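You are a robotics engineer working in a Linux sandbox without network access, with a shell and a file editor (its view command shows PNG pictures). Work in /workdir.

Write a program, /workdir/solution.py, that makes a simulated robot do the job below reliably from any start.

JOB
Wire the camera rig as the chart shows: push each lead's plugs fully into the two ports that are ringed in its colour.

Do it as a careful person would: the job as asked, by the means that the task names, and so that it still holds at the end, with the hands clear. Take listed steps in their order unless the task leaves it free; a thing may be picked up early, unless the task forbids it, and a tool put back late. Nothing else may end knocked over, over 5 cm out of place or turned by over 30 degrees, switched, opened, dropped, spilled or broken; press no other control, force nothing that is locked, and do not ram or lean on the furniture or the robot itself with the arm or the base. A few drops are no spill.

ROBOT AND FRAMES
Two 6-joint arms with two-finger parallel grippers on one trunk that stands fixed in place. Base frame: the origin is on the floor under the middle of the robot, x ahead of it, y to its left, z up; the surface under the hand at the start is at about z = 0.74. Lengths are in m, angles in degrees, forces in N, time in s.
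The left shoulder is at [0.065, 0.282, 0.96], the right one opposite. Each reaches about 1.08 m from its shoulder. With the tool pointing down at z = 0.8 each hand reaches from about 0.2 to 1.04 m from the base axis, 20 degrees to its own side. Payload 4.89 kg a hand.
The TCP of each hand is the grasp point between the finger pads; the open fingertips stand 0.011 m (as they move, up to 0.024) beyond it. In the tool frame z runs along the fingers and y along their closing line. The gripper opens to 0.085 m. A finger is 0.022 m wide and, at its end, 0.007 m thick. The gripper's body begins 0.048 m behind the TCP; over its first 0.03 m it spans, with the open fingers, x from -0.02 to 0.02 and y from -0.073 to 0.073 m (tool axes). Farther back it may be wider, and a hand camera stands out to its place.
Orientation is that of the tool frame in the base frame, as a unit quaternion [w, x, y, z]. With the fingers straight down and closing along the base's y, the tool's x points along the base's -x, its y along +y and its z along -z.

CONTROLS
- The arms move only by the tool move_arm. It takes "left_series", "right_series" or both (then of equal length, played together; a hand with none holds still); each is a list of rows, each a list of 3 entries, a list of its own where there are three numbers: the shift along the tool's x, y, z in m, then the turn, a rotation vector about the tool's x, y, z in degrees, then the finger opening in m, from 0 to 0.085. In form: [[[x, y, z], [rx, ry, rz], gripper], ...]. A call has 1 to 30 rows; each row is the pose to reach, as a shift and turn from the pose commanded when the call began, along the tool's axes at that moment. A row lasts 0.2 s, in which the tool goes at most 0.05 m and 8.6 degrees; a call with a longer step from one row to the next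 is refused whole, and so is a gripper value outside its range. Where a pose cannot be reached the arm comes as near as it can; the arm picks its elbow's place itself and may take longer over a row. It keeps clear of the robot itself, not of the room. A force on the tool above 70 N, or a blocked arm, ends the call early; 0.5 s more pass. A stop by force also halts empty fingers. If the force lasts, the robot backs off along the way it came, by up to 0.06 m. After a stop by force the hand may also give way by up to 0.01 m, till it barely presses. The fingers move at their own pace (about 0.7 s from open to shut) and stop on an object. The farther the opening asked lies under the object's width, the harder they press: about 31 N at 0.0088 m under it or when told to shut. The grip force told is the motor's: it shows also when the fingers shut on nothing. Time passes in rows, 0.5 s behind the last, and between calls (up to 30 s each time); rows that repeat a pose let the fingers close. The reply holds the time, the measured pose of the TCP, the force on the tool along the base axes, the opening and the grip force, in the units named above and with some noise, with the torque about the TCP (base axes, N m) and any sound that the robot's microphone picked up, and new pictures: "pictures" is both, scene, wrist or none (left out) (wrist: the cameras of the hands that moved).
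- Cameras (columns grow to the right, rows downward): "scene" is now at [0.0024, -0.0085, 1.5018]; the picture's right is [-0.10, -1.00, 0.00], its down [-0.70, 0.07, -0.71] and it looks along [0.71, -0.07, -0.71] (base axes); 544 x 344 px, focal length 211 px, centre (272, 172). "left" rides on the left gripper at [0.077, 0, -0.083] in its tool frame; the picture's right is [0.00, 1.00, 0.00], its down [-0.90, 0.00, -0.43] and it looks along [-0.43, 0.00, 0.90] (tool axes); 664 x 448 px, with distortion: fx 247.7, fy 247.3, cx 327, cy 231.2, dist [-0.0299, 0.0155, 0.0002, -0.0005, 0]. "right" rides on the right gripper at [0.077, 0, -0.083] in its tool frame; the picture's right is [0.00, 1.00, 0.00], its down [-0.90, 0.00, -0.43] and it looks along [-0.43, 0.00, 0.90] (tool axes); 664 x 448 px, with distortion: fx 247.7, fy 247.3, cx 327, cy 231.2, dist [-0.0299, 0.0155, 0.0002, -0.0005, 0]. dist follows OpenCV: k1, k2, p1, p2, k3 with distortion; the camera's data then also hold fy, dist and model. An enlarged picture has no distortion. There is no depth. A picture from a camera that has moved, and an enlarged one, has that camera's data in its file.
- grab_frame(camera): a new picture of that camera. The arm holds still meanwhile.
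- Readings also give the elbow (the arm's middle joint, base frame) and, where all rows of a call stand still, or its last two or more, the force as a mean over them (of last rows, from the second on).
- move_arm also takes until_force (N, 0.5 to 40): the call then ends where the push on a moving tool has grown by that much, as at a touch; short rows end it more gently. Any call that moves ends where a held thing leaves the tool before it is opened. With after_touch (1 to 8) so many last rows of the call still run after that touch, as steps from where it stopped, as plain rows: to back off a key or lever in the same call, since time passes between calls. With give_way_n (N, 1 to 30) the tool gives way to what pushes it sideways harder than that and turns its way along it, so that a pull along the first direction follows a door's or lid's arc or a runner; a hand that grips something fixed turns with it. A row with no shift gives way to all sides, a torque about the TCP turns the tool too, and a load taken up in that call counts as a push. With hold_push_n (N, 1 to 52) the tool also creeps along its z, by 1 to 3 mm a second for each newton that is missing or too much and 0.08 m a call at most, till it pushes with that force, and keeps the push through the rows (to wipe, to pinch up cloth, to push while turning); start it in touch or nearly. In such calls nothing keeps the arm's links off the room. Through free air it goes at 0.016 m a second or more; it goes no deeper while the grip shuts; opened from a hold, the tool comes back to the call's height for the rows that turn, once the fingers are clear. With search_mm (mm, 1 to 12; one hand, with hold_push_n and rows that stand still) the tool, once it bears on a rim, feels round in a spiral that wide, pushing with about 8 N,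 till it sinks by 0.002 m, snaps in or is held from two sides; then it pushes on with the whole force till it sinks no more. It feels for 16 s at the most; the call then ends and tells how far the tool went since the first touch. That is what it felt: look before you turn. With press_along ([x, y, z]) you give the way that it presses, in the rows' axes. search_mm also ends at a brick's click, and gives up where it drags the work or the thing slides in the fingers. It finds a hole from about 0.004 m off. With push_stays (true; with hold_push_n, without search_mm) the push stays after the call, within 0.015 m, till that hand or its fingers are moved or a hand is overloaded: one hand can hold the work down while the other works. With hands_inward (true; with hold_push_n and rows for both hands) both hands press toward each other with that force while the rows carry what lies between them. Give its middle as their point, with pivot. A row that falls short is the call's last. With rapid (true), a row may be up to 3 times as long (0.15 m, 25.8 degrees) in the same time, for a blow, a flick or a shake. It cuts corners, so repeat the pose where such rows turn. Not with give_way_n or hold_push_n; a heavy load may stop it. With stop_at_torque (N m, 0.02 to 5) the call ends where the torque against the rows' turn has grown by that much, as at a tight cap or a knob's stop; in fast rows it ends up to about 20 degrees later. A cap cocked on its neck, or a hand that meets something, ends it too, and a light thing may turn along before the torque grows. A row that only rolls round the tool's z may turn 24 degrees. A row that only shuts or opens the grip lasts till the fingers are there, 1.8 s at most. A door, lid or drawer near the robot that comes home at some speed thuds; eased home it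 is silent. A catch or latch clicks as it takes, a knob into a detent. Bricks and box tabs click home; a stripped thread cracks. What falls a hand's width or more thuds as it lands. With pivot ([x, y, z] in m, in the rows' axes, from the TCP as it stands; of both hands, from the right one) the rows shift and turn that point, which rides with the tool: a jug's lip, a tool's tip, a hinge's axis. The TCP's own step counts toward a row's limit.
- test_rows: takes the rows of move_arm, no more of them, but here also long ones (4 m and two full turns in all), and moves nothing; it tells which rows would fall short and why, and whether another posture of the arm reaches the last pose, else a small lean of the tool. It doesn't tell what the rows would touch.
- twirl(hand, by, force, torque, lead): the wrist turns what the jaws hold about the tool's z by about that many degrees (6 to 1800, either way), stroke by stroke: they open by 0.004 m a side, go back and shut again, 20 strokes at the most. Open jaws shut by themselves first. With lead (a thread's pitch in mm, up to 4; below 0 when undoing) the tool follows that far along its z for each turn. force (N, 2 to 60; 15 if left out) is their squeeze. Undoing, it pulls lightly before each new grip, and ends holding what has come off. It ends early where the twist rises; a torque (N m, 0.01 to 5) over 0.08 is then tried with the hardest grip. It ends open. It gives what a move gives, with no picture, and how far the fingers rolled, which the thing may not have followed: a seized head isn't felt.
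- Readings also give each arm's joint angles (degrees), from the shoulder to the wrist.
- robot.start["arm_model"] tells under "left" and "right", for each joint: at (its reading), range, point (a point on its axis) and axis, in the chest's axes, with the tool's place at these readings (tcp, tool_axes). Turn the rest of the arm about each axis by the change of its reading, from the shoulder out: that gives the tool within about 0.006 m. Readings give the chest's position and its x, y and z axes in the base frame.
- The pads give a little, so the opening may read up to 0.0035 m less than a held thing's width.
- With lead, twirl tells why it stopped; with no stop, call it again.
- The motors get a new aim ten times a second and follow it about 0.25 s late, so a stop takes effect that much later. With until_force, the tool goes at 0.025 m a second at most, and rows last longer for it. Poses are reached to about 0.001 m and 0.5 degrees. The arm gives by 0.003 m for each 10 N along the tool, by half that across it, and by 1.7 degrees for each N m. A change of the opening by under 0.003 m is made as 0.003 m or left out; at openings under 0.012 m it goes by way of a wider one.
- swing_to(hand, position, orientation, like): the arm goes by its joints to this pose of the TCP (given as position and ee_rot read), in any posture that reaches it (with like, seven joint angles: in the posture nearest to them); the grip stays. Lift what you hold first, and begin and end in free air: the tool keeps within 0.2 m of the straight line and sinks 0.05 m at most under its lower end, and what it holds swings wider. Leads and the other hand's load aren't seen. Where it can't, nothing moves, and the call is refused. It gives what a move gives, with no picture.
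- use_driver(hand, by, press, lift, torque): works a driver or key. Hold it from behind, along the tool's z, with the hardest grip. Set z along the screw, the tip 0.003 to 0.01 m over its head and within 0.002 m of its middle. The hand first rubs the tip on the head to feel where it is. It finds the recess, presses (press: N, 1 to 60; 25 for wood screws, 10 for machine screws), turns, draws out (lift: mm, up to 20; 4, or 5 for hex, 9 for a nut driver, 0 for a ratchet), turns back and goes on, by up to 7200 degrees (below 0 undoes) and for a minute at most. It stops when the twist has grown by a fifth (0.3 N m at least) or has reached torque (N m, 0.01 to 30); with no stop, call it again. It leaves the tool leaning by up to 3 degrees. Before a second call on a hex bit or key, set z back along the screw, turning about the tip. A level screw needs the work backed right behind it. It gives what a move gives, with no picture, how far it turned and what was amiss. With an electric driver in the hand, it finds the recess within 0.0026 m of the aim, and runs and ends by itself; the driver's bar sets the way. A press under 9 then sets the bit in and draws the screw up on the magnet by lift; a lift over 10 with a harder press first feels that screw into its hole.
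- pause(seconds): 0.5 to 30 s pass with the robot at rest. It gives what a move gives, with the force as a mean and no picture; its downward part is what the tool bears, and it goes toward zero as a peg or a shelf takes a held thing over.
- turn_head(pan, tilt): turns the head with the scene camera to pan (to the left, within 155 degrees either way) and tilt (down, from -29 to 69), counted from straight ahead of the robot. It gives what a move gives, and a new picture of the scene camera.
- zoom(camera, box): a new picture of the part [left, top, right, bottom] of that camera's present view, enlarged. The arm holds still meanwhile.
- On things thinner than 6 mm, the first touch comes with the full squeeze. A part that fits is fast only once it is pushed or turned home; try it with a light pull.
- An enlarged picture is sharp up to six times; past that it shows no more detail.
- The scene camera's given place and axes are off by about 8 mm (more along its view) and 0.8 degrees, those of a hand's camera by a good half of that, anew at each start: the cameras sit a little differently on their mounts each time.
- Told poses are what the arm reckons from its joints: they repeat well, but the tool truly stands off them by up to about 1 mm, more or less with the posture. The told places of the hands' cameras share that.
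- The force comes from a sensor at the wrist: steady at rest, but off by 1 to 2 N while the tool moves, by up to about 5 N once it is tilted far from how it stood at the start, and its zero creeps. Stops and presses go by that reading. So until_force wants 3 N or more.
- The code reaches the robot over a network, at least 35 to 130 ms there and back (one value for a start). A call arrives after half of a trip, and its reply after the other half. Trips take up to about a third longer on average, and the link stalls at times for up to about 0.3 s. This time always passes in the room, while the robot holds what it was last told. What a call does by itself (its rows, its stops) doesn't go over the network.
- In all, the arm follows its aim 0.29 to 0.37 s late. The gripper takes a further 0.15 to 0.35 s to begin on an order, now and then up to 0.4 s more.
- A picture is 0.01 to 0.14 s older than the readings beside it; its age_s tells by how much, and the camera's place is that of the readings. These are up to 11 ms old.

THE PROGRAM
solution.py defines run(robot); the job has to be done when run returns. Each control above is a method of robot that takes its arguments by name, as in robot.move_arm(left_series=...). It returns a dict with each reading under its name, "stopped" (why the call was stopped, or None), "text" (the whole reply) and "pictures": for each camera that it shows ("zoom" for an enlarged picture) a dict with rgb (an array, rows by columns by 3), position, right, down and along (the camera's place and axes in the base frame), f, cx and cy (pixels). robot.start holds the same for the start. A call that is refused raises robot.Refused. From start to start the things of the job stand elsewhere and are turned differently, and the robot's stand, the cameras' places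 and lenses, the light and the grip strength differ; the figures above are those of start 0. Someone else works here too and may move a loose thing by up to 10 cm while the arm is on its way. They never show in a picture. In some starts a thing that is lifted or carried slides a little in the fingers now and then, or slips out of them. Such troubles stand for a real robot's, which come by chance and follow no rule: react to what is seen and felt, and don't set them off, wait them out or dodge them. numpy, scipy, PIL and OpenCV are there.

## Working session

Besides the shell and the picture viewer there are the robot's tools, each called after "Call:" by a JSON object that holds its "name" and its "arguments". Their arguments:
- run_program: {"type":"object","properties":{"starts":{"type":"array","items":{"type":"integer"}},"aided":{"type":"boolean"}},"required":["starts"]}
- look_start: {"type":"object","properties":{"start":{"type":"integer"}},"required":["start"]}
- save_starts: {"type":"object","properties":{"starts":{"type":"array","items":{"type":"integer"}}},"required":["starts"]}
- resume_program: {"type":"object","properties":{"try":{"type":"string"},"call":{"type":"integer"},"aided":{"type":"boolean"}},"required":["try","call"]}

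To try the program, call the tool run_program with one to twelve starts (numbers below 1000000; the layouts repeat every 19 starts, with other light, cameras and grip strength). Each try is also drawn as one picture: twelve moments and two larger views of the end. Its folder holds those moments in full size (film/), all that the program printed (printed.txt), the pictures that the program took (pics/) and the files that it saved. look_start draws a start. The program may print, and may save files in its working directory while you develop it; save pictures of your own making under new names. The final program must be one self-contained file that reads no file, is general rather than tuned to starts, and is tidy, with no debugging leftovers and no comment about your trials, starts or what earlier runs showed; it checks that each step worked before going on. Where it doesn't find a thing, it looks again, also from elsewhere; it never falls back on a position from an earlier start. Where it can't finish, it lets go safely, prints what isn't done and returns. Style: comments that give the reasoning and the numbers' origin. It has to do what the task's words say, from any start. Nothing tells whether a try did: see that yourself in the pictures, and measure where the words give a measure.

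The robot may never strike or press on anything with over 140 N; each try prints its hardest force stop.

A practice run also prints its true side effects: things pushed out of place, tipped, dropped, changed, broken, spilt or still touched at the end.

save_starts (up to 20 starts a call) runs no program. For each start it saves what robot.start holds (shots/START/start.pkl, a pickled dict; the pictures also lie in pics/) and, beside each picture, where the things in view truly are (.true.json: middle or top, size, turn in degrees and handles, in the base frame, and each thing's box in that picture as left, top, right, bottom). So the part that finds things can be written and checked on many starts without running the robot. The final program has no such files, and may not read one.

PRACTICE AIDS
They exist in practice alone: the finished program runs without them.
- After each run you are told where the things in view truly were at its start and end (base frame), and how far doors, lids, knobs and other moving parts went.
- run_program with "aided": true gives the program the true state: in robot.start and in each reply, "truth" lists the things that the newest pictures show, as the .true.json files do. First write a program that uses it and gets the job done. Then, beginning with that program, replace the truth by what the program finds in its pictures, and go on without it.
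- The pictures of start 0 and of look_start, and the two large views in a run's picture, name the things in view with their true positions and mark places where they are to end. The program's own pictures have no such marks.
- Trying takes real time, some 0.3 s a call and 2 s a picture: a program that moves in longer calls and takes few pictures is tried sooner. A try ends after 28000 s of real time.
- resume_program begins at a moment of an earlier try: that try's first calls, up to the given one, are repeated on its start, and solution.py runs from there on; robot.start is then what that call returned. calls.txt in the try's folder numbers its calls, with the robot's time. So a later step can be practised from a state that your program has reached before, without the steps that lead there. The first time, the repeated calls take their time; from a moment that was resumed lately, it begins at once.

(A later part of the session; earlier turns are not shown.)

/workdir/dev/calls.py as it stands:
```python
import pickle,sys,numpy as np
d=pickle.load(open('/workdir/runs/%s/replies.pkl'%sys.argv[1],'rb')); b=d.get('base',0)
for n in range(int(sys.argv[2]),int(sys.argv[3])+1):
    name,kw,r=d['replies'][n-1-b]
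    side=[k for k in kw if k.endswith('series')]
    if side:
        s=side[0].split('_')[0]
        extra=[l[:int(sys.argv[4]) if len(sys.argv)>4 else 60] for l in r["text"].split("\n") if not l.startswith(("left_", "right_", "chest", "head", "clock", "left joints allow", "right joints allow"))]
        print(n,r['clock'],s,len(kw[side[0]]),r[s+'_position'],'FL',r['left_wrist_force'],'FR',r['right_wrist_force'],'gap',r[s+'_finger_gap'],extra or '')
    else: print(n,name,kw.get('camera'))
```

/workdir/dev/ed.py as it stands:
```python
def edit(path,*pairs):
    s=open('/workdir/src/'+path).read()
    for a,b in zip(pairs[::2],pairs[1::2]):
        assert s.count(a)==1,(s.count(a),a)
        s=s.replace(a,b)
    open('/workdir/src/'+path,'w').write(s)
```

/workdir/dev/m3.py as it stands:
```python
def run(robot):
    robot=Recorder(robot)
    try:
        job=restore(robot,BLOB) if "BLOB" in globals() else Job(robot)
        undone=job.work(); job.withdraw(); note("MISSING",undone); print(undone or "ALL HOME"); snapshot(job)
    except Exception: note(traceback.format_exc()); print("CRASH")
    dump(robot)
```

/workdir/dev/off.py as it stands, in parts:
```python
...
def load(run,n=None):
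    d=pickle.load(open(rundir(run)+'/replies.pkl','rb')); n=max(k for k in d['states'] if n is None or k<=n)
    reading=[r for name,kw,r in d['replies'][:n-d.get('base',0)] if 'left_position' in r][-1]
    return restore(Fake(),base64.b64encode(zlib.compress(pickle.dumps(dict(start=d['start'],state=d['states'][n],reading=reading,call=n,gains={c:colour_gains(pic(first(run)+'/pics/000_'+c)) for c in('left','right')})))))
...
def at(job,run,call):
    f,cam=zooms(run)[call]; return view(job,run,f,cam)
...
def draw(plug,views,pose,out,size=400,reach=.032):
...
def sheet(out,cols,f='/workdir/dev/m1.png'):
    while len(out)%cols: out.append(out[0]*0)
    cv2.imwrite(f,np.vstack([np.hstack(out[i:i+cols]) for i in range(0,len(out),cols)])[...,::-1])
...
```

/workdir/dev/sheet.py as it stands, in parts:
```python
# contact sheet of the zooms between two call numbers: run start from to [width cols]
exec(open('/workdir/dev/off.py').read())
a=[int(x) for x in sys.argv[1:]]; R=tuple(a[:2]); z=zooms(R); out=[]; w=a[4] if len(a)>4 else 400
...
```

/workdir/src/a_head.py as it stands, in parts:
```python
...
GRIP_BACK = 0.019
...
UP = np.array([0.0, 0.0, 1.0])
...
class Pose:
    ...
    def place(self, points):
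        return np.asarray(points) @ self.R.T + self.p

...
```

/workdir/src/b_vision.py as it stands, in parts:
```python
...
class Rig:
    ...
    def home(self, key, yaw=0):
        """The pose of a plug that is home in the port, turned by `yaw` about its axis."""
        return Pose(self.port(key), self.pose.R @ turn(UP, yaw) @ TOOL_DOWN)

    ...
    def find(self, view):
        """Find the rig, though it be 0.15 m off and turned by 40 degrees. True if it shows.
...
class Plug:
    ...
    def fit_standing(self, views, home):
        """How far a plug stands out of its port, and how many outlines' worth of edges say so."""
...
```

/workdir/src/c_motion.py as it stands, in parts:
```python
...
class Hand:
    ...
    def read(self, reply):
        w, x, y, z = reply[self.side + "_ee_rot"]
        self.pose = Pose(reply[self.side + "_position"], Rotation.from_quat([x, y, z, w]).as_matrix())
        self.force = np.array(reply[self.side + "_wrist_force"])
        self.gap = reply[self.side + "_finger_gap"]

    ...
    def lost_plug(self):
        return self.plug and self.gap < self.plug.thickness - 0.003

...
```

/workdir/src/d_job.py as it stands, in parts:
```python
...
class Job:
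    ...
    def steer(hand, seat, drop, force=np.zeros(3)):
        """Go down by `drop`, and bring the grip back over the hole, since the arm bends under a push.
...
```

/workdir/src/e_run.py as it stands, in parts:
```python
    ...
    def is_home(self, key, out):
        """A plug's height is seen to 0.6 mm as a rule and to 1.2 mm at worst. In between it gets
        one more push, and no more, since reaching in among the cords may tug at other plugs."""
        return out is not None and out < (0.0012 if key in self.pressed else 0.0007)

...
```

```bash
cd /workdir && cat src/e_run.py
```

```text
    # ------------------------------------------------------------ checking

    def inspect(self, keys):
        """Look at these ports. Gives how far each plug stands out, or None if there is none.

        Cords hide a part of each plug, so the views of two places of each hand are fitted
        together, and those of two more places each if some plug still seems amiss.
        """
        views, outs = [], dict.fromkeys(keys)
        for places in (((0, 50), (45, 45)), ((-25, 40), (80, 50))):
            amiss = [key for key, out in outs.items() if not self.is_home(key, out)]
            for hand in self.hands if amiss else ():
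                hand.other.park()
                target = self.rig.pose.place([0.06, hand.sign * 0.03, 0.02])
                points = np.concatenate([around(ring + UP * 0.02, 0.025) for ring in self.rig.rings()])
                for yaw, lean in places:
                    pose = hand.viewpoint(target, -hand.sign * yaw, lean, 0.28)
                    if hand.room_for(pose, FULLY_OPEN) > 0.03:
                        hand.go(pose, FULLY_OPEN)
                        view = hand.look(points)
                        if self.rig.find(view):
                            views.append(view)
            for key in amiss:
                out, share = self.plugs[key[0]].fit_standing(views, self.rig.home(key))
                note("standing", key, "out %.1f share %.2f of %d" % (out * 1000, share, len(views)))  #DEV
                # A plug that is there shows about half of its outline, an empty ring next to none.
                outs[key] = out if share > 0.15 * len(views) else None
        if keys and len(views) < 2:
            raise Setback("the rig's rings are not to be seen")
        return outs

    def is_home(self, key, out):
        """A plug's height is seen to 0.6 mm as a rule and to 1.2 mm at worst. In between it gets
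        one more push, and no more, since reaching in among the cords may tug at other plugs."""
        return out is not None and out < (0.0012 if key in self.pressed else 0.0007)

    def press_home(self, key, out):
        """Take a plug that stands out of its port by so much, and push it in."""
        plug = self.plugs[key[0]]
        self.pressed.add(key)
        self.rig.plugged.remove(key)
        # At a device the hand comes steeply, to stay over the hub's cords.
        tilts = (50, 60, 70) if key[1] == "hub" else (70, 60, 50)
        lying = [plug.frame(np.zeros(3), np.eye(3)[0], across) for across in np.eye(3)[1:]]
        seats = ((hand, self.seat(hand, plug, key, Grasp(plug, pose, tilt, 0.021).held))
                 for tilt in tilts for pose in lying for hand in self.nearer_first(key))
        hand, seat = next((pair for pair in seats if pair[1]), (None, None))
        self.rig.plugged.add(key)
        if seat is None:
            raise Setback("no hand can get at the plug")
        tool = seat.shifted(UP * out)
        hand.other.park()
        hand.go(tool.shifted(-0.05 * tool.R[:, 2]), plug.width + 0.012)
        reached = hand.follow([tool], speed=0.05, until_force=6)
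        if reached:
            hand.send([hand.aim], 0)
            hand.plug, hand.trail, hand.held = plug, [], seat.inverse() @ self.rig.home(key)
            self.push(hand, seat)           # past its catch a plug does not snap, so sight decides
        hand.leave_port(plug.width + 0.012)
        if not reached:
            raise Setback("the fingers met something on their way to the plug")

    # ------------------------------------------------------------ the whole job

    def order(self):
        """The ports in the order in which they are wired.

        Devices go from the inside out on each side, so that no cord is dragged over a lead that
        is still to come. On the hub the flat plugs go first: they fit only two ways round, so the
        hand may have to come from the side, over ports that are still empty. The inner one leads,
        while no other cord hides it from the side, and the round ones follow from that end.
        """
        across = {key: port[1] for key, port in self.rig.ports.items()}
        devices = [key for key in across if key[1] == "device"]
        flat = [key for key in across if key[1] == "hub" and self.plugs[key[0]].flat]
        others = [key for key in across if key not in devices + flat]
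        return (sorted(devices, key=lambda key: (across[key] < 0, abs(across[key]))),
                sorted(flat, key=lambda key: abs(across[key]))
                + sorted(others, key=lambda key: abs(across[key] - across[flat[0]])))

    def wire(self, key):
        """One try at a port. A plug that stands there already is pushed on, not fetched."""
        if any(hand.popped for hand in self.hands):
            return                          # the check comes first, while that plug still lies free
        if self.in_doubt:
            self.withdraw()
            self.find_rig(self.hands[0])
        out = self.inspect([key])[key] if key in self.rig.plugged else None
        if out is None:
            self.rig.plugged.discard(key)
            self.pressed.discard(key)
            if key in self.balked:
                self.balked.remove(key)
                self.lift_cord(key)
            hand = self.pick(self.plugs[key[0]], key)
            self.find_rig(hand.other)
            self.insert(hand, key)
        elif key not in self.pressed or not self.is_home(key, out):
            self.press_home(key, out)
        self.done.add(key)
        note("DONE", key); snapshot(self)  #DEV

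    def attempt(self, what, tries, step, *arguments):
        """Try a step so many times, with empty hands each time; gives its result, or None."""
        for _ in range(tries):
            try:
                return step(*arguments)
            except Setback as setback:
                print(f"{what}: {setback}")
                note("SETBACK", what, setback)  #DEV
                self.in_doubt = True
                self.free_hands()
                if self.rig: snapshot(self)  #DEV
        return None

    def free_hands(self):
        """Put down what a hand holds; if that fails, let it go where it is."""
        for hand in self.hands if self.room else ():
            try:
                if hand.plug:
                    self.put_down(hand)
            except Setback as setback:
                note("SETBACK in put_down", setback)  #DEV
                hand.let_go(hand.gap + 0.012, UP * 0.03)
            hand.back_out()

    def work(self):
        """Do the job; gives what is not done."""
        if not self.attempt("the survey", 3, self.survey):
            return ["the rig could not be surveyed, so nothing is wired"]
        snapshot(self)  #DEV
        wanted = []
        for row in self.order():
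            wanted += row
            # A port that fails is left for a while, since a plug may lie under another lead.
            for tries in (4, 3, 2, 2):
                for key in wanted:
                    if key not in self.done:
                        self.attempt(name(key), tries, self.wire, key)
                # A cord that is caught can draw a plug out again, so all of them are looked at.
                for hand in self.hands:
                    hand.popped = False
                outs = self.attempt("the check", 2, self.inspect, self.rig.plugged)
                if outs:
                    self.done = {key for key, out in outs.items() if self.is_home(key, out)}
                if self.done.issuperset(wanted):
                    break
        return ([f"{name(key)} is not home" for key in self.rig.ports if key not in self.done]
                + ["the plugs could not be checked by sight"] * (outs is None))

    def withdraw(self):
        """Take both hands clear of the work."""
        self.free_hands()
        for hand in self.hands * 2 if self.room else ():    # one may have to go before the other
            hand.park()


def name(key):
    return f"the {key[1]}'s {key[0]} plug"


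def run(robot):
    job = Job(robot)
    try:
        undone = job.work()
    finally:
        job.withdraw()
    print("Not done: " + "; ".join(undone) + "." if undone else "All twelve plugs are home.")
```

```bash
cd /workdir && grep -n "push left\|call \|DONE\|SETBACK" runs/060_start2093/log.txt | awk -F'#' '{split($2,a," "); if (a[1]>465) print}' | cut -c1-260; python3 dev/calls.py 060_start2093 499 508 400; cat dev/off.py | head -60
```

```text
344: 791.1 #502   push left 2.1 off [ 0.07 -0.83] F [0. 0. 0.] turn 0.44 
345: 792.9 #503    call right 3 stopped in row 3 (right hand): the held thing left the tool; the comma [] F [ 1.  -0.1  2.3] gap 0.0156
346: 792.9 #503   push left 1.9 off [ 0.03 -0.56] F [ 0.2  0.3 -0.7] turn 0.41 
347: 798.1 #507 DONE ('green', 'device')
395: 877.1 #547 DONE ('green', 'device')
443: 958.2 #587 DONE ('green', 'device')
499 zoom right
500 785.5 right 12 [0.8403, -0.1344, 0.8755] FL [-1.3, -0.2, -0.5] FR [1.4, 1.6, 0.5] gap 0.0279 
501 788.6 right 9 [0.8571, -0.1343, 0.8281] FL [-1.1, 0.1, -0.5] FR [1.4, 1.4, 1.6] gap 0.0279 
502 791.1 right 1 [0.857, -0.1353, 0.8294] FL [-1.3, 0.1, -0.7] FR [0.8, -0.4, 3.0] gap 0.016 
503 792.9 right 3 [0.8569, -0.135, 0.8291] FL [-1.4, -0.1, -0.8] FR [1.0, -0.1, 2.3] gap 0.0156 ['stopped in row 3 (right hand): the held thing left the tool; the commanded pose is now the measured one']
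504 794.1 right 3 [0.8569, -0.135, 0.8292] FL [-1.8, -0.1, -0.5] FR [1.1, -0.5, 1.6] gap 0.016 
505 795.5 right 1 [0.857, -0.1339, 0.8291] FL [-1.5, -0.6, -0.8] FR [0.8, 1.7, 0.9] gap 0.0276 
506 796.8 right 3 [0.84, -0.1348, 0.8758] FL [-1.4, -0.5, -0.8] FR [1.4, 1.9, 0.6] gap 0.0276 
507 798.1 right 3 [0.84, -0.1347, 0.9257] FL [-1.3, -0.4, -0.7] FR [1.0, 1.6, 0.3] gap 0.0276 
508 800.8 right 10 [0.4905, -0.2589, 1.0297] FL [-1.6, -0.4, -0.9] FR [2.6, 2.7, 0.9] gap 0.0847 
"""offline helpers: job=load(run,call); view(job,run,num,side)"""
import sys,pickle,time,glob,os,json,zlib,base64
__name__="replay"
src=''.join(open(f).read() for f in sorted(glob.glob('/workdir/src/[a-e]_*.py')))+open('/workdir/dev/hooks.py').read()
exec(compile(src,'src','exec'))
np.set_printoptions(precision=4,suppress=True,linewidth=200)
from PIL import Image
class Fake:
    start=None; Refused=Exception
def rundir(n): return glob.glob("/workdir/runs/%03d_*"%n)[0] if isinstance(n,int) else "/workdir/runs/%03d_start%d"%n
def first(run):
    d=rundir(run); return [x for x in sorted(glob.glob('/workdir/runs/*_'+d.split('_')[-1])) if os.path.exists(x+'/pics/000_left.json')][-1]
def load(run,n=None):
    d=pickle.load(open(rundir(run)+'/replies.pkl','rb')); n=max(k for k in d['states'] if n is None or k<=n)
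    reading=[r for name,kw,r in d['replies'][:n-d.get('base',0)] if 'left_position' in r][-1]
    return restore(Fake(),base64.b64encode(zlib.compress(pickle.dumps(dict(start=d['start'],state=d['states'][n],reading=reading,call=n,gains={c:colour_gains(pic(first(run)+'/pics/000_'+c)) for c in('left','right')})))))
def pic(f):
    d=json.load(open(f+'.json')); d['rgb']=np.array(Image.open(f+'.png').convert('RGB')); return d
def view(job,run,num,side):
    return View(pic(rundir(run)+'/pics/%03d_zoom'%num),side,job.hands[side=='right'].gains,job.hands[side=='right'].mount_error)
def zooms(run):
    """call number -> (picture number, camera)"""
    d=pickle.load(open(rundir(run)+'/replies.pkl','rb')); fs=sorted(int(os.path.basename(f).split('_')[0]) for f in glob.glob(rundir(run)+'/pics/*_zoom.png'))
    cs=[(i+1+d.get('base',0),kw['camera']) for i,(name,kw,r) in enumerate(d['replies']) if name=='zoom']
    return {c:(f,cam) for (c,cam),f in zip(cs,fs[-len(cs):])}
def at(job,run,call):
    f,cam=zooms(run)[call]; return view(job,run,f,cam)
def showclutter(cl,table,pts=None,k=4):
    im=cv2.applyColorMap(np.clip((cl.tops-table)/0.02*255,0,255).astype(np.uint8),cv2.COLORMAP_VIRIDIS); im=cv2.resize(im,None,fx=k,fy=k,interpolation=0)
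    if pts is not None:
        for p in pts:
            if p[2]<table+0.012: cv2.circle(im,tuple((((p[:2]-cl.corner)/0.001+.5)*k)[::-1].astype(int)),1,(0,0,255),-1)
    return im
def draw(plug,views,pose,out,size=400,reach=.032):
    k=len(views)-len(plug.last[0])
    for v,(pts,seen,n),g in zip(views,[([],[],[])]*k+plug.last[0],[[]]*k+plug.last[1]):
        im=(v.rgb*255).astype(np.uint8).copy(); im=cv2.resize(im,None,fx=3,fy=3)
        for part in plug.parts:
            cv2.polylines(im,[cv2.convexHull((v.project(pose.place(part))*3+1).round().astype(np.int32))],True,(255,255,255),1)
        for s,ok in zip(seen,g): cv2.circle(im,tuple((s*3+1).round().astype(int)),2,(0,0,0) if ok else (255,0,0),-1)
        c=v.project(pose.place(-UP*.010))*3; r=int(v.pixels_per_m(pose.p)*reach*3)
        out.append(cv2.resize(cv2.getRectSubPix(im,(2*r,2*r),tuple(c.astype(float))),(size,size),interpolation=cv2.INTER_AREA))
def sheet(out,cols,f='/workdir/dev/m1.png'):
    while len(out)%cols: out.append(out[0]*0)
    cv2.imwrite(f,np.vstack([np.hstack(out[i:i+cols]) for i in range(0,len(out),cols)])[...,::-1])
def reading(run,call):
    d=pickle.load(open(rundir(run)+'/replies.pkl','rb'))
    return [r for name,kw,r in d['replies'][:call-d.get('base',0)] if 'left_position' in r][-1]
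def resight(job,R,call,side,colour,out,flat=True,tilt=45,sides=None):
    h=job.hands[side=='right']; plug=job.plugs[colour]; h.read(reading(R,call))
    views=[at(job,R,call)]+[at(job,R,c) for c in (sides or [call-1])]; job.rig.register(views)
    tool=views[0].told@h.mount.inverse()
    held=Grasp(plug,plug.frame(np.zeros(3),np.array([-1.,0,0]),np.array([0,1.,0]) if flat else UP),tilt,0.02).held
    pose,share=plug.fit_held(views,Fingers(side,tool,h.gap),held); hd=tool.inverse()@pose
    print(call,'share %.2f'%share,'tip in tool',(hd.place(UP*plug.tip)*1000).round(2),'angle %.1f'%np.degrees(np.arctan2(hd.R[2,2],hd.R[0,2])),'spare %.1f'%(spare(hd)*1000))
    draw(plug,views,pose,out); return pose,views
```

View /workdir/runs/060_start2093/film.png

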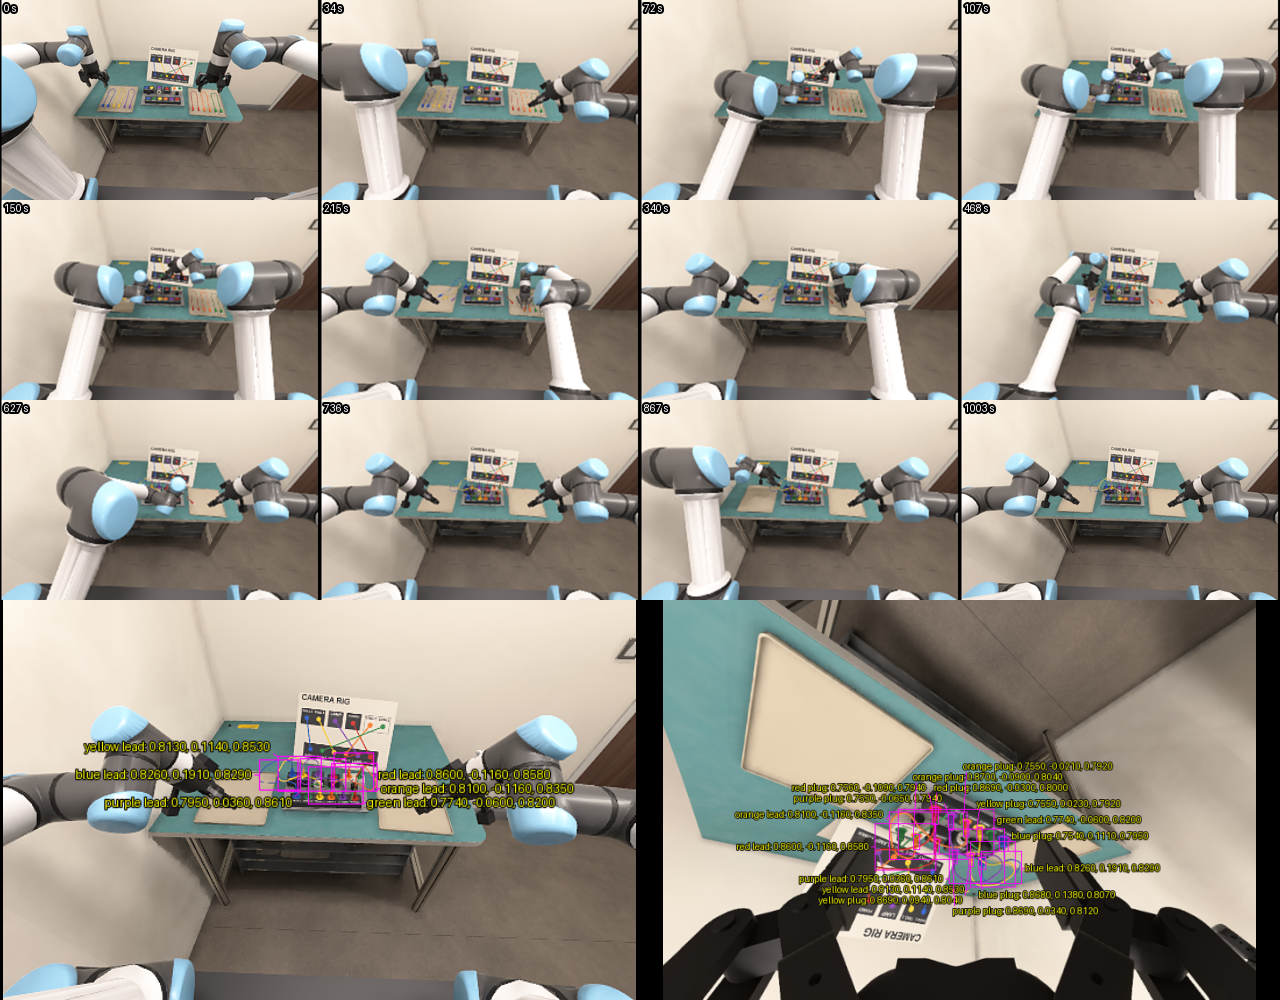

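```bash
cd /workdir && grep -n "def push" -A75 src/d_job.py
```

```text
538:    def push(self, hand, seat):
539-        """Push the plug home in steps. True if it is; False if it bears on the rim, jams or slips."""
540-        grip, rest, snapped = hand.held.place(-UP * GRIP_BACK), hand.force, False
541-        for _ in range(18):
542-            force = hand.force - rest
543-            left = (hand.pose.place(grip) - seat.place(grip))[2]
544-            note("  push left %.1f" % (left * 1000), "off", ((hand.pose.place(grip) - seat.place(grip))[:2] * 1000).round(2), "F", force.round(1), "turn %.2f" % hand.pose.gap_to(seat)[1], "snap" * snapped)  #DEV
545-            # The plugs snap in at 18 N at most, and nothing resists before the tip is in.
546-            on_rim = force[2] > 6 and left > hand.plug.tip - 0.0007
547-            amiss = on_rim or force[2] > 34 or left < -0.002 or hand.lost_plug() or hand.cut_short
548-            if amiss or (snapped and left < 0.0015):
549-                break
550-            snapped |= "snap" in self.steer(hand, seat, 0.004, force)["text"]
551-        hand.ease_off()
552-        return snapped and left < 0.003
553-
554-    def insert(self, hand, key):
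555-        plug = hand.plug
556-        # The plug is least well seen in the pads' plane, so later tries are set off in that plane,
557-        # by what the tip's chamfer takes up.
558-        for tries, aside in enumerate((0, 0, 0.0012, -0.0012)):
559-            seat = self.aim(hand, key, tries)
560-            seat = seat.shifted(aside * np.cross(UP, seat.R[:, 1]))
561-            hand.follow([seat.shifted(UP * (plug.tip + 0.004))], speed=0.09)
562-            self.steer(hand, seat, hand.pose.p[2] - seat.p[2] - plug.tip - 0.0015)
563-            home = self.push(hand, seat)
564-            if home or hand.lost_plug():
565-                hand.leave_port(max(hand.gap, plug.thickness) + 0.012)
566-                self.rig.plugged.add(key)
567-                if not home:
568-                    raise Setback("the plug slipped from the fingers at the port")
569-                return
570-            self.balked.add(key)
571-            hand.move([hand.aim.shifted(UP * (plug.tip + 0.012))])
572-        raise Setback("the plug does not go in")
573-
574-    def lift_cord(self, key):
575-        """Feel for a cord over the port with empty fingers, and bend it up and away.
576-
577-        A cord that hangs there gets pinched under the plug, and that feels just like the catch. It
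578-        springs back if it is pushed aside, but keeps the bend of a lift by 0.04 m.
579-        """
580-        over = self.rig.port(key) + UP * (PAD_Z + 0.002)
581-        ways = ((hand, Pose(over, self.rig.pose.R @ tool_axes(hand.sign * yaw, 0)))
582-                for hand in self.nearer_first(key) for yaw in (-90, 90))
583-        hand, tool = next((way for way in ways if way[0].room_for(way[1].shifted(UP * 0.01), 0.04) > 0.002),
584-                          (None, None))
585-        if hand is None:
586-            raise Setback("no hand has room to feel for a cord over the port")
587-        hand.other.park()
588-        hand.go(tool.shifted(UP * 0.13), 0.04)
589-        hand.lower(tool)
590-        hand.send([hand.aim], 0)
591-        note("lift cord", key, hand.side, "short %.1f gap %.1f" % ((hand.pose.p - tool.p)[2] * 1000, hand.gap * 1000))  #DEV
592-        if hand.gap > 0.0015:
593-            between_rows = 0.025 if key[1] == "hub" else -0.025
594-            hand.follow([hand.aim.shifted(self.rig.pose.R @ [between_rows, 0, 0.04])], until_force=4)
595-        hand.let_go(0.02, tool.p + UP * 0.13 - hand.aim.p)
```

```bash
cd /workdir && cat > /tmp/v1.py <<'EOF'
exec(open('/workdir/dev/off.py').read())
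R=(60,2093)
out=[]
for calls in ([200,202,205,207],[462,464,467,469],[590,592,595,597]):
    job=load(R,calls[0])
    views=[at(job,R,c) for c in calls]
    for v in views: job.rig.find(v)
    key=('green','device'); plug=job.plugs['green']
    o,share=plug.fit_standing(views,job.rig.home(key)); print(o,share)
    draw(plug,views,job.rig.home(key),out,size=400,reach=.03)
sheet(out,4)
EOF
python3 /tmp/v1.py; grep -n "def fit_standing" -A45 src/b_vision.py
```

```text
   0.0 #197 find 9.9 [-0. -1.  0.]
   0.0 #197 register [10] 10 rig mm/deg [-0.23  0.51  0.07] nudges [-0.  -0.1  0.   1.1  0.3  1.1]
   0.0 #197 find 10.4 [0. 0. 0.]
   0.0 #197 register [12] 12 rig mm/deg [-0.06  0.25 -0.  ] nudges [ 0.  -0.5  0.2  0.3 -0.2 -0.4]
   0.0 #197 find 10.2 [-1.  0.  0.]
   0.0 #197 register [11] 11 rig mm/deg [ 1.2   0.13 -0.01] nudges [ 0.   0.8 -0.2 -0.6  0.3  1. ]
   0.0 #197 find 10.4 [0. 0. 0.]
   0.0 #197 register [12] 12 rig mm/deg [ 0.26 -0.18  0.  ] nudges [ 0.   0.5 -0.2  0.   0.  -0. ]
0.0002359335782383795 2.8249546279491833
   0.0 #459 find 7.8 [0. 0. 0.]
   0.0 #459 register [6] 6 rig mm/deg [-0.14 -0.27  0.04] nudges [ 0.  -0.3  0.1  0.8  0.1  0.2]
   0.0 #459 find 8.2 [0. 0. 0.]
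   0.0 #459 register [10] 10 rig mm/deg [-0.05  0.24 -0.01] nudges [-0.   0.1 -0.   0.7 -0.2 -0.5]
   0.0 #459 find 8.6 [0. 0. 0.]
   0.0 #459 register [8] 8 rig mm/deg [ 0.24 -0.16  0.  ] nudges [ 0.   0.2 -0.  -0.2  0.1  0.4]
   0.0 #459 find 7.9 [-0. -1.  0.]
   0.0 #459 register [10] 10 rig mm/deg [ 0.21  0.96 -0.01] nudges [-0.   0.8 -0.3  0.1  0.1  0.4]
0.0014433446467322483 2.3429505005561735
   0.0 #587 find 7.7 [0. 0. 0.]
   0.0 #587 register [7] 7 rig mm/deg [-0.76  0.26  0.11] nudges [-0.  -0.2  0.1  0.8  0.   0.1]
   0.0 #587 find 8.3 [0. 0. 0.]
   0.0 #587 register [10] 10 rig mm/deg [ 0.23 -0.01 -0.01] nudges [-0.  -0.2  0.1  0.5 -0.  -0. ]
   0.0 #587 find 8.7 [-1.  0.  0.]
   0.0 #587 register [9] 9 rig mm/deg [ 0.96 -0.01 -0.04] nudges [-0.   0.3 -0.1 -1.   0.2  0.9]
   0.0 #587 find 7.9 [-0. -1.  0.]
   0.0 #587 register [7] 7 rig mm/deg [0.25 0.88 0.01] nudges [-0.   0.4 -0.1 -0.2  0.1  0.4]
0.0013677316808091819 2.2677602769562326
499:    def fit_standing(self, views, home):
500-        """How far a plug stands out of its port, and how many outlines' worth of edges say so."""
501-        views = [view for view in views if view.shows(view.project(home.p + UP * BODY), 20)]
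502-        if not views:
503-            return 0, 0
504-        freedom = np.diag([0.0001, 0.0001, 0.002, 0.003, 0.003, 0.01])
505-        # The body's lower end is left out: the ring's edge, of the same colour, would be taken for it.
506-        fits = [self.fit(views, home.shifted(UP * out), freedom, floor=home.p[2] + out + 0.003)
507-                for out in np.arange(0, self.tip, 0.003)]
508-        pose, shares = max(fits, key=lambda fit: fit[1].sum())
509-        # Blur swells a plug: one that is home is seen 0.4 mm out, a flat one 0.9 mm.
510-        return pose.p[2] - home.p[2] - (0.0009 if self.flat else 0.0004), shares.sum()
511-
512-    def blobs(self, view, middle, reach, hidden):
513-        """Middles of the blobs near `middle` that are as thick as a body, the likeliest first.
514-
515-        What lies behind the `hidden` solids is left out.
516-        """
517-        flat, grid = view.from_above(view.without(self.mask(view), hidden), middle, reach, 0.001)
518-        disc = cv2.getStructuringElement(cv2.MORPH_ELLIPSE, (8, 8))      # a cord is 4 mm thick
519-        thick = cv2.morphologyEx((flat > 0.5).astype(np.uint8), cv2.MORPH_OPEN, disc)
520-        count, labels = cv2.connectedComponents(thick)
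521-        body_area, blobs = self.width * BODY * 1e6, []
522-        for label in range(1, count):
523-            cells = grid[labels == label]
524-            if 0.25 * body_area < len(cells) < 3.5 * body_area:
525-                blobs.append((abs(np.log(len(cells) / body_area)), cells.mean(0)))
526-        return [point for _, point in sorted(blobs, key=lambda blob: blob[0])]
527-
528-
529-class Fingers:
530-    """Two fingers as they stand: where their own camera sees them, and what they hide."""
531-
532-    def __init__(self, side, tool, gap):
533-        self.side, self.tool, self.gap = side, tool, gap
534-
535-    def middle(self, view):
536-        """How far along the closing line their own camera sees their plane of symmetry.
537-
538-        The plug's own edges do not serve for this, because the pads mirror its colour.
539-        """
540-        step, half = 0.00005, round((self.gap / 2 + 0.009) / 0.00005)
541-        across = np.arange(-half - 40, half + 41) * step
542-        points = [[(PAD_X, y, z) for y in across] for z in np.arange(0.004, 0.021, 0.0005)]
543-        strip = cv2.GaussianBlur(sample(view.rgb, view.project(self.tool.place(points))), (0, 0), 3)
544-        edges = np.sqrt(np.linalg.norm(np.gradient(strip, axis=1), axis=2)).mean(0)
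```

View /workdir/dev/m1.png

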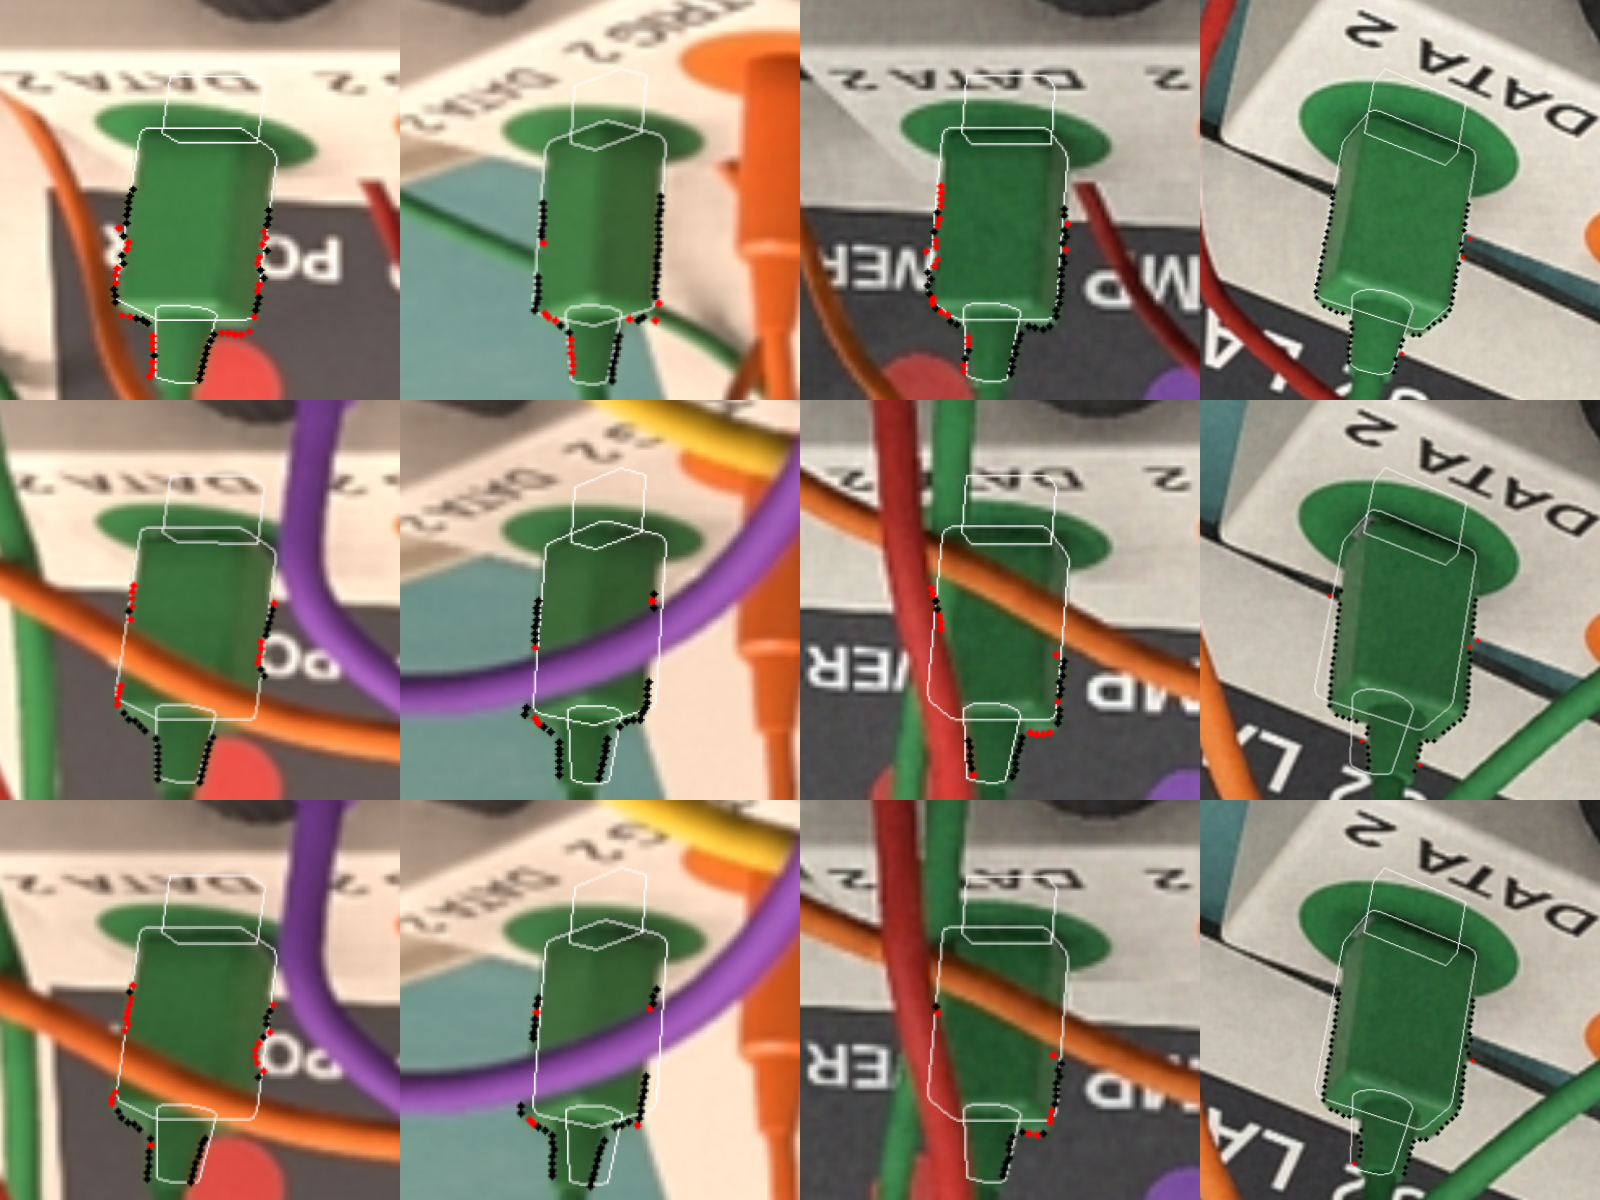

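```bash
cd /workdir && grep -n "cut_short\|def lost_plug" src/*.py; sed -n '/^class Hand/,$p' src/c_motion.py
```

```text
src/c_motion.py:128:        self.stopped = self.cut_short = False       # the last move: by a force, or for any reason
src/c_motion.py:151:        self.cut_short = self.stopped or "out of reach" in reply["text"]
src/c_motion.py:156:            self.aim = self.pose if self.cut_short else poses[-1]
src/c_motion.py:175:            if self.cut_short:
src/c_motion.py:242:    def lost_plug(self):
src/d_job.py:547:            amiss = on_rim or force[2] > 34 or left < -0.002 or hand.lost_plug() or hand.cut_short
class Hand:
    """One hand: its readings, its camera, and the moves that take it round the room."""

    MARGIN = 0.012      # kept from the room on the way; the aim is cut short by less at corners

    def __init__(self, robot, side):
        self.robot, self.side = robot, side
        self.sign = 1 if side == "left" else -1
        self.arm = Arm(side, robot.start)
        self.read(robot.start)
        self.aim = self.pose                # rows count from the commanded pose, so it is kept
        self.opening = min(self.gap, FULLY_OPEN)
        self.mount = self.pose.inverse() @ camera_pose(robot.start["pictures"][side])
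        self.mount_error = Pose()
        self.gains = colour_gains(robot.start["pictures"][side])
        self.plug = self.held = None        # what it holds, and that plug's pose in the tool frame
        self.trail = []                     # the way by which that plug came to the rig
        self.stopped = self.cut_short = False       # the last move: by a force, or for any reason
        self.popped = False                 # whether a plug was heard to come out of its port
        self.room = self.other = None

    def read(self, reply):
        w, x, y, z = reply[self.side + "_ee_rot"]
        self.pose = Pose(reply[self.side + "_position"], Rotation.from_quat([x, y, z, w]).as_matrix())
        self.force = np.array(reply[self.side + "_wrist_force"])
        self.gap = reply[self.side + "_finger_gap"]

    def send(self, poses, opening=None, **options):
        """One call with these poses as its rows."""
        self.opening = self.opening if opening is None else float(opening)
        steps = [self.aim.step_to(pose) for pose in poses]
        rows = [[step[:3].tolist(), np.degrees(step[3:]).tolist(), self.opening] for step in steps]
        try:
            reply = self.robot.move_arm(**{self.side + "_series": rows}, **options)
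        except self.robot.Refused as refusal:
            raise Setback(f"a move was refused: {refusal}") from None
        self.read(reply)
        self.other.read(reply)
        self.stopped = bool(reply["stopped"])
        self.popped |= "pop" in reply["text"]
        self.cut_short = self.stopped or "out of reach" in reply["text"]
        if "on the row's line" in reply["text"]:
            line = spread([self.aim, *poses], 0.0002, 1)
            self.aim = min(line, key=lambda pose: np.linalg.norm(pose.p - self.pose.p))
        else:
            self.aim = self.pose if self.cut_short else poses[-1]
        told(self, reply, poses)  #DEV
        return reply

    def follow(self, path, opening=None, speed=0.23, **options):
        """Go along the path with an even start and stop. True if the move ran to its end."""
        ticks = 4                           # a row is made of up to this many fine steps
        fine = spread([self.aim, *path], speed * 0.2 / ticks, min(8.2, speed * 100) / ticks)
        ramp = [1, 2, 3] if speed < 0.1 else [2]
        while len(fine) > 1:
            count = min(len(fine) - 1, ticks * 20)
            sizes = []
            while sum(sizes) < count:
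                ends = [ramp[n] for n in (len(sizes),) if n < len(ramp)]
                left = count - sum(sizes)
                ends += [size for n, size in enumerate(ramp) if left <= sum(ramp[:n + 1])]
                sizes.append(min(left, ticks, *ends))
            rows = [fine[n] for n in np.cumsum(sizes)]
            self.send(rows + rows[-1:] * (count == len(fine) - 1), opening, **options)
            if self.cut_short:
                return False
            fine = fine[count:]
        # The kept aim drifts off the commanded pose by about 1 mm a move. At rest in free air the
        # hand's pose tells where that is, to about as much, so the two are averaged.
        if "until_force" not in options:
            self.aim = self.aim.toward(self.pose, 0.5)
        return True

    def room_for(self, tool, gap):
        """How far the bare arm would keep off the room in that pose; -1 if it is out of reach."""
        balls = self.arm.balls(tool, gap)
        return -1 if balls is None else self.room.clearance(balls)

    def room_over(self, tool, gap, *heights):
        """Whether it would keep 3 mm off at each of these heights over the pose."""
        return all(self.room_for(tool.shifted(UP * height), gap) > 0.003 for height in heights)

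    def clearance(self, tool, gap):
        """How far the arm and what it holds would keep off the room and the other arm."""
        balls = self.arm.balls(tool, gap)
        if balls is None:
            return -1
        if self.plug:
            along = np.outer([self.plug.tip - 0.003, -0.006, -0.014, -0.022, -0.033], UP)
            load = np.c_[(tool @ self.held).place(along), [0.004, 0.008, 0.008, 0.008, 0.004]]
            balls = np.r_[balls, load]
        return self.room.clearance(balls, self.other.arm.balls(self.other.pose, self.other.gap))

    def routes(self, goal):
        """Ways to the goal: straight, then ever higher, then round by the robot's side."""
        start = self.aim
        yield [goal]
        for back, rises in ((0, (0, 0.015, 0.03, 0.05, 0.08, 0.12)), (0.08, (0.03, 0.1)), (0.2, (0.1,))):
            for rise, share in itertools.product(rises, (0.35, 0)):
                level = max(start.p[2], goal.p[2]) + rise
                first, last = start.toward(goal, share), start.toward(goal, 0.7 if back else 1)
                yield [pose.shifted([-back, 0, level - pose.p[2]]) for pose in (first, last)] + [goal]
        # The shortest turn may lead over the wrist's stop. Pointing down, the hand turns the other way.
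        yaws = np.linspace(*(heading(np.cross(pose.R[:, 1], UP)) for pose in (start, goal)), 3)
        for rise in (0.03, 0.1):
            places = np.linspace(start.p, goal.p, 3) * [1, 1, 0] + UP * (max(start.p[2], goal.p[2]) + rise)
            yield [Pose(place, tool_axes(yaw, 0)) for place, yaw in zip(places, yaws)] + [goal]

    def route(self, goal, gap):
        """The first route that keeps the margin, or as much of it as its ends do."""
        at_start, at_goal = self.clearance(self.aim, gap), self.clearance(goal, gap)
        if at_goal < 0:
            return None

        def clear(pose, gain):
            allowed = min(at_end - 0.001 + gain * np.linalg.norm(pose.p - end.p)
                          for at_end, end in ((at_start, self.aim), (at_goal, goal)))
            return self.clearance(pose, gap) >= min(self.MARGIN, allowed)

        return next((path for gain in (0.2, 0) for path in self.routes(goal)
                     if all(clear(pose, gain) for pose in spread([self.aim, *path], 0.015, 5))), None)

    def move(self, path, opening=None, **options):
        """Follow the path, and check that the hand still has its plug. True if it got there.

        With a plug it goes slowly, so that the cord does not fling the lead's other plug.
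        """
        arrived = self.follow(path, opening, 0.09 if self.plug else 0.23, **options)
        self.check_grip()
        return arrived

    def lost_plug(self):
        return self.plug and self.gap < self.plug.thickness - 0.003

    def check_grip(self):
        if self.lost_plug():
            self.plug = None
            raise Setback("the plug slipped from the fingers")

    def go(self, goal, opening=None, **options):
        """Go to the goal by a clear route; the other hand makes way if it has to."""
        if np.all(np.less(self.aim.gap_to(goal), (0.002, 1))):
            return
        for first in (True, False):
            path = self.route(goal, max(self.gap, self.opening, opening or 0))
            if path and self.move(path, opening, **options):
                return
            if path and self.stopped:
                raise Setback("something held the hand back on its way")
            if not (first and not self.other.plug and self.other.park()):
                raise Setback("the hand has no clear way")

    def feel_to(self, goal):
        """Go to the goal, but stop if a cord catches the hand: 8 N pull a plug out or drag the rig.

        The sensor's zero moves by up to 0.1 N for each degree of turn, so it goes 16 at a time.
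        """
        path = self.route(goal, self.gap) or [goal]
        for pose in spread([self.aim, *path], 1, 16)[1:]:
            before = self.force
            self.go(pose, until_force=4.5)
            note("  feel %.1f" % np.linalg.norm(self.force - before))  #DEV
            if np.linalg.norm(self.force - before) > 3.5:
                raise Setback("something held the hand back on its way")

    def back_out(self):
        """Leave the leads by going back along the fingers, then up to 0.03 m over their loops.

        A loop that has caught on the block under the gripper comes off that way; a turn pulls it.
        """
        for back in (0.05, 0.025, 0):
            first = self.aim.shifted(-back * self.aim.R[:, 2])
            rise = self.room.rig.table() + 0.15 - first.p[2]
            path = [first, first.shifted(UP * rise)]
            if rise > 0 and all(self.clearance(pose, self.gap) > 0.005 for pose in path):
                self.follow(path)
                return

    def lower(self, goal):
        """Go down to the goal, or to a touch; gives how far above the goal the hand stands.

        What the arm now stands off its aim sideways is taken out on the way.
        """
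        miss = (self.pose.p - self.aim.p) * [1, 1, 0]
        self.follow([goal.shifted(-miss)], speed=0.05, until_force=4)
        return self.pose.p[2] - goal.p[2]

    def ease_off(self):
        """Take the push off, by aiming for where the hand stands."""
        self.send([self.aim.toward(self.pose, 0.5), self.pose, self.pose])

    def let_go(self, opening, away):
        """Open the fingers where they are, then move away by that shift."""
        self.send([self.aim], opening)
        self.plug = None
        self.follow([self.aim.shifted(away)])

    def leave_port(self, opening):
        """Let go of a standing plug: back along the fingers, then up, off any cord under their tips."""
        self.let_go(opening, -0.05 * self.aim.R[:, 2])
        self.follow([self.aim.shifted(UP * 0.05)])

    def home(self):
        """A pose high up and to the hand's own side, from which its camera sees the rig."""
        return Pose([0.49, self.room.frame.p[1] + self.sign * 0.26, 1.03], tool_axes(-self.sign * 38, 28))

    def park(self):
        """Go home if the hand is not there and the way is clear. True if it went."""
        path = self.aim.gap_to(self.home())[0] > 0.01 and self.route(self.home(), FULLY_OPEN)
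        return bool(path) and self.follow(path, FULLY_OPEN)

    def viewpoint(self, target, yaw, lean, distance):
        """The tool pose from which the camera sees the target 8 degrees off its picture's middle,
        on the side away from the fingers."""
        axes = tool_axes(yaw, lean)
        sight = axes @ self.mount.R @ turn([1, 0, 0], 8)[:, 2]
        return Pose(target - distance * sight - axes @ self.mount.p, axes)

    def look(self, points=None):
        """An enlarged picture that takes in the points; without points, the whole picture."""
        lens = self.robot.start["pictures"][self.side]
        size = np.array(lens["rgb"].shape[1::-1])
        low, high = np.zeros(2), size
        if points is not None:
            seen = (self.pose @ self.mount @ self.mount_error).local(points)
            uv = seen[:, :2] / np.maximum(seen[:, 2:], 0.01) * lens["f"] + [lens["cx"], lens["cy"]]
            half = size / 2 * np.clip(np.max(np.ptp(uv, axis=0) / size), 1 / 6, 1)  # sharp up to 6 times
            middle = np.clip((uv.min(0) + uv.max(0)) / 2, half, size - half)
            low, high = middle - half, middle + half
        reply = self.robot.zoom(camera=self.side, box=[int(round(v)) for v in (*low, *high)])
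        return View(reply["pictures"]["zoom"], self.side, self.gains, self.mount_error)
```

```bash
cd /workdir && grep -n "def steer" -B2 -A22 src/d_job.py; grep -h "held thing left" runs/0[2-6]*/log.txt | cut -c1-200 | tail -40
```

```text
525-
526-    @staticmethod
527:    def steer(hand, seat, drop, force=np.zeros(3)):
528-        """Go down by `drop`, and bring the grip back over the hole, since the arm bends under a push.
529-
530-        What the hole itself pushes the hand aside (0.3 mm for each N) is not fought.
531-        """
532-        grip = hand.held.place(-UP * GRIP_BACK)
533-        off = hand.pose.place(grip) - seat.place(grip) - 0.0003 * force
534-        axes = seat.R @ hand.pose.R.T @ hand.aim.R
535-        goal = Pose(hand.aim.place(grip) - [off[0], off[1], drop] - axes @ grip, axes)
536-        return hand.send([hand.aim.toward(goal, 0.5), goal, goal])
537-
538-    def push(self, hand, seat):
539-        """Push the plug home in steps. True if it is; False if it bears on the rim, jams or slips."""
540-        grip, rest, snapped = hand.held.place(-UP * GRIP_BACK), hand.force, False
541-        for _ in range(18):
542-            force = hand.force - rest
543-            left = (hand.pose.place(grip) - seat.place(grip))[2]
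544-            note("  push left %.1f" % (left * 1000), "off", ((hand.pose.place(grip) - seat.place(grip))[:2] * 1000).round(2), "F", force.round(1), "turn %.2f" % hand.pose.gap_to(seat)[1], "snap" * snapped)  #DEV
545-            # The plugs snap in at 18 N at most, and nothing resists before the tip is in.
546-            on_rim = force[2] > 6 and left > hand.plug.tip - 0.0007
547-            amiss = on_rim or force[2] > 34 or left < -0.002 or hand.lost_plug() or hand.cut_short
548-            if amiss or (snapped and left < 0.0015):
549-                break
 386.5 #267    call right 3 stopped in row 3 (right hand): the held thing left the tool; the comma [] F [-1.3 -3.2  1.7] gap 0.0
 239.9 #179    call right 21 stopped in row 9 (right hand): the held thing left the tool; the comma ['heard: thud'] F [-0.1 -1.  -0.6] gap 0.0
 687.4 #451    call left 20 stopped in row 13 (left hand): the held thing left the tool; the comma [] F [-2.2  2.1 -1.4] gap 0.0
 469.2 #331    call left 5 stopped in row 5 (left hand): the held thing left the tool; the comman [] F [0.4 0.8 0.9] gap 0.0
 792.9 #503    call right 3 stopped in row 3 (right hand): the held thing left the tool; the comma [] F [ 1.  -0.1  2.3] gap 0.0156
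```

```bash
cd /workdir && cp -r src src_bak_060 && cat > /tmp/e1.py <<'EOF'
exec(open('/workdir/dev/ed.py').read())
edit('d_job.py',
'''        grip, rest, snapped = hand.held.place(-UP * GRIP_BACK), hand.force, False
        for _ in range(18):
''','''        grip, rest, told = hand.held.place(-UP * GRIP_BACK), hand.force, ""
        snapped = False
        for _ in range(18):
''',
'''            amiss = on_rim or force[2] > 34 or left < -0.002 or hand.lost_plug() or hand.cut_short
            if amiss or (snapped and left < 0.0015):
                break
            snapped |= "snap" in self.steer(hand, seat, 0.004, force)["text"]
''','''            # A call also ends when something "left the tool"; the opening tells if that was the plug.
            hindered = hand.lost_plug() or (hand.cut_short and "left the tool" not in told)
            if on_rim or hindered or force[2] > 34 or left < -0.002 or (snapped and left < 0.0015):
                break
            told = self.steer(hand, seat, 0.004, force)["text"]
            snapped |= "snap" in told
''')
edit('e_run.py',
'''                    self.done = {key for key, out in outs.items() if self.is_home(key, out)}
''','''                    self.done = {key for key, out in outs.items() if self.is_home(key, out)}
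                    self.pressed &= self.done       # what still stands out is pushed again
''')
EOF
python3 /tmp/e1.py && python3 build.py dev/m3.py runs/060_start2093 459; cat dev/ed.py; cat build.py
```

```text
def edit(path,*pairs):
    s=open('/workdir/src/'+path).read()
    for a,b in zip(pairs[::2],pairs[1::2]):
        assert s.count(a)==1,(s.count(a),a)
        s=s.replace(a,b)
    open('/workdir/src/'+path,'w').write(s)
"""python3 build.py final | python3 build.py dev/main.py [run call]"""
import sys,glob,pickle,zlib,base64,re
src=''.join(open(f).read() for f in sorted(glob.glob('/workdir/src/[a-e]_*.py')))
if sys.argv[1]=='final':
    src=''.join(l for l in src.splitlines(True) if not l.rstrip().endswith('#DEV'))
else:
    src+='\n'+open('/workdir/dev/hooks.py').read()
    if len(sys.argv)>2:
        d=pickle.load(open('/workdir/runs/%s/replies.pkl'%sys.argv[2],'rb')); n=int(sys.argv[3])
        reading=[r for name,kw,r in d['replies'][:n-d.get('base',0)] if 'left_position' in r][-1]
        sys.path.insert(0,'/workdir/dev'); import off
        gains={c:off.colour_gains(off.pic(off.first((int(sys.argv[2][:3]),int(sys.argv[2][9:])))+'/pics/000_'+c)) for c in('left','right')}
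        src+='BLOB=%r\n'%base64.b64encode(zlib.compress(pickle.dumps(dict(start=d['start'],state=d['states'][max(k for k in d['states'] if k<=n)],fresh=n not in d['states'],reading=reading,call=n,gains=gains))))
    src+=open(sys.argv[1]).read()
open('/workdir/solution.py','w').write(src); compile(src,'solution.py','exec')Traceback (most recent call last):
  File "/workdir/build.py", line 9, in <module>
    d=pickle.load(open('/workdir/runs/%s/replies.pkl'%sys.argv[2],'rb')); n=int(sys.argv[3])
                  ~~~~^^^^^^^^^^^^^^^^^^^^^^^^^^^^^^^^^^^^^^^^^^^^^^^^^
FileNotFoundError: [Errno 2] No such file or directory: '/workdir/runs/runs/060_start2093/replies.pkl'
```

```bash
cd /workdir && python3 build.py dev/m3.py 060_start2093 459 && cat dev/m3.py
```

```text
def run(robot):
    robot=Recorder(robot)
    try:
        job=restore(robot,BLOB) if "BLOB" in globals() else Job(robot)
        undone=job.work(); job.withdraw(); note("MISSING",undone); print(undone or "ALL HOME"); snapshot(job)
    except Exception: note(traceback.format_exc()); print("CRASH")
    dump(robot)
```

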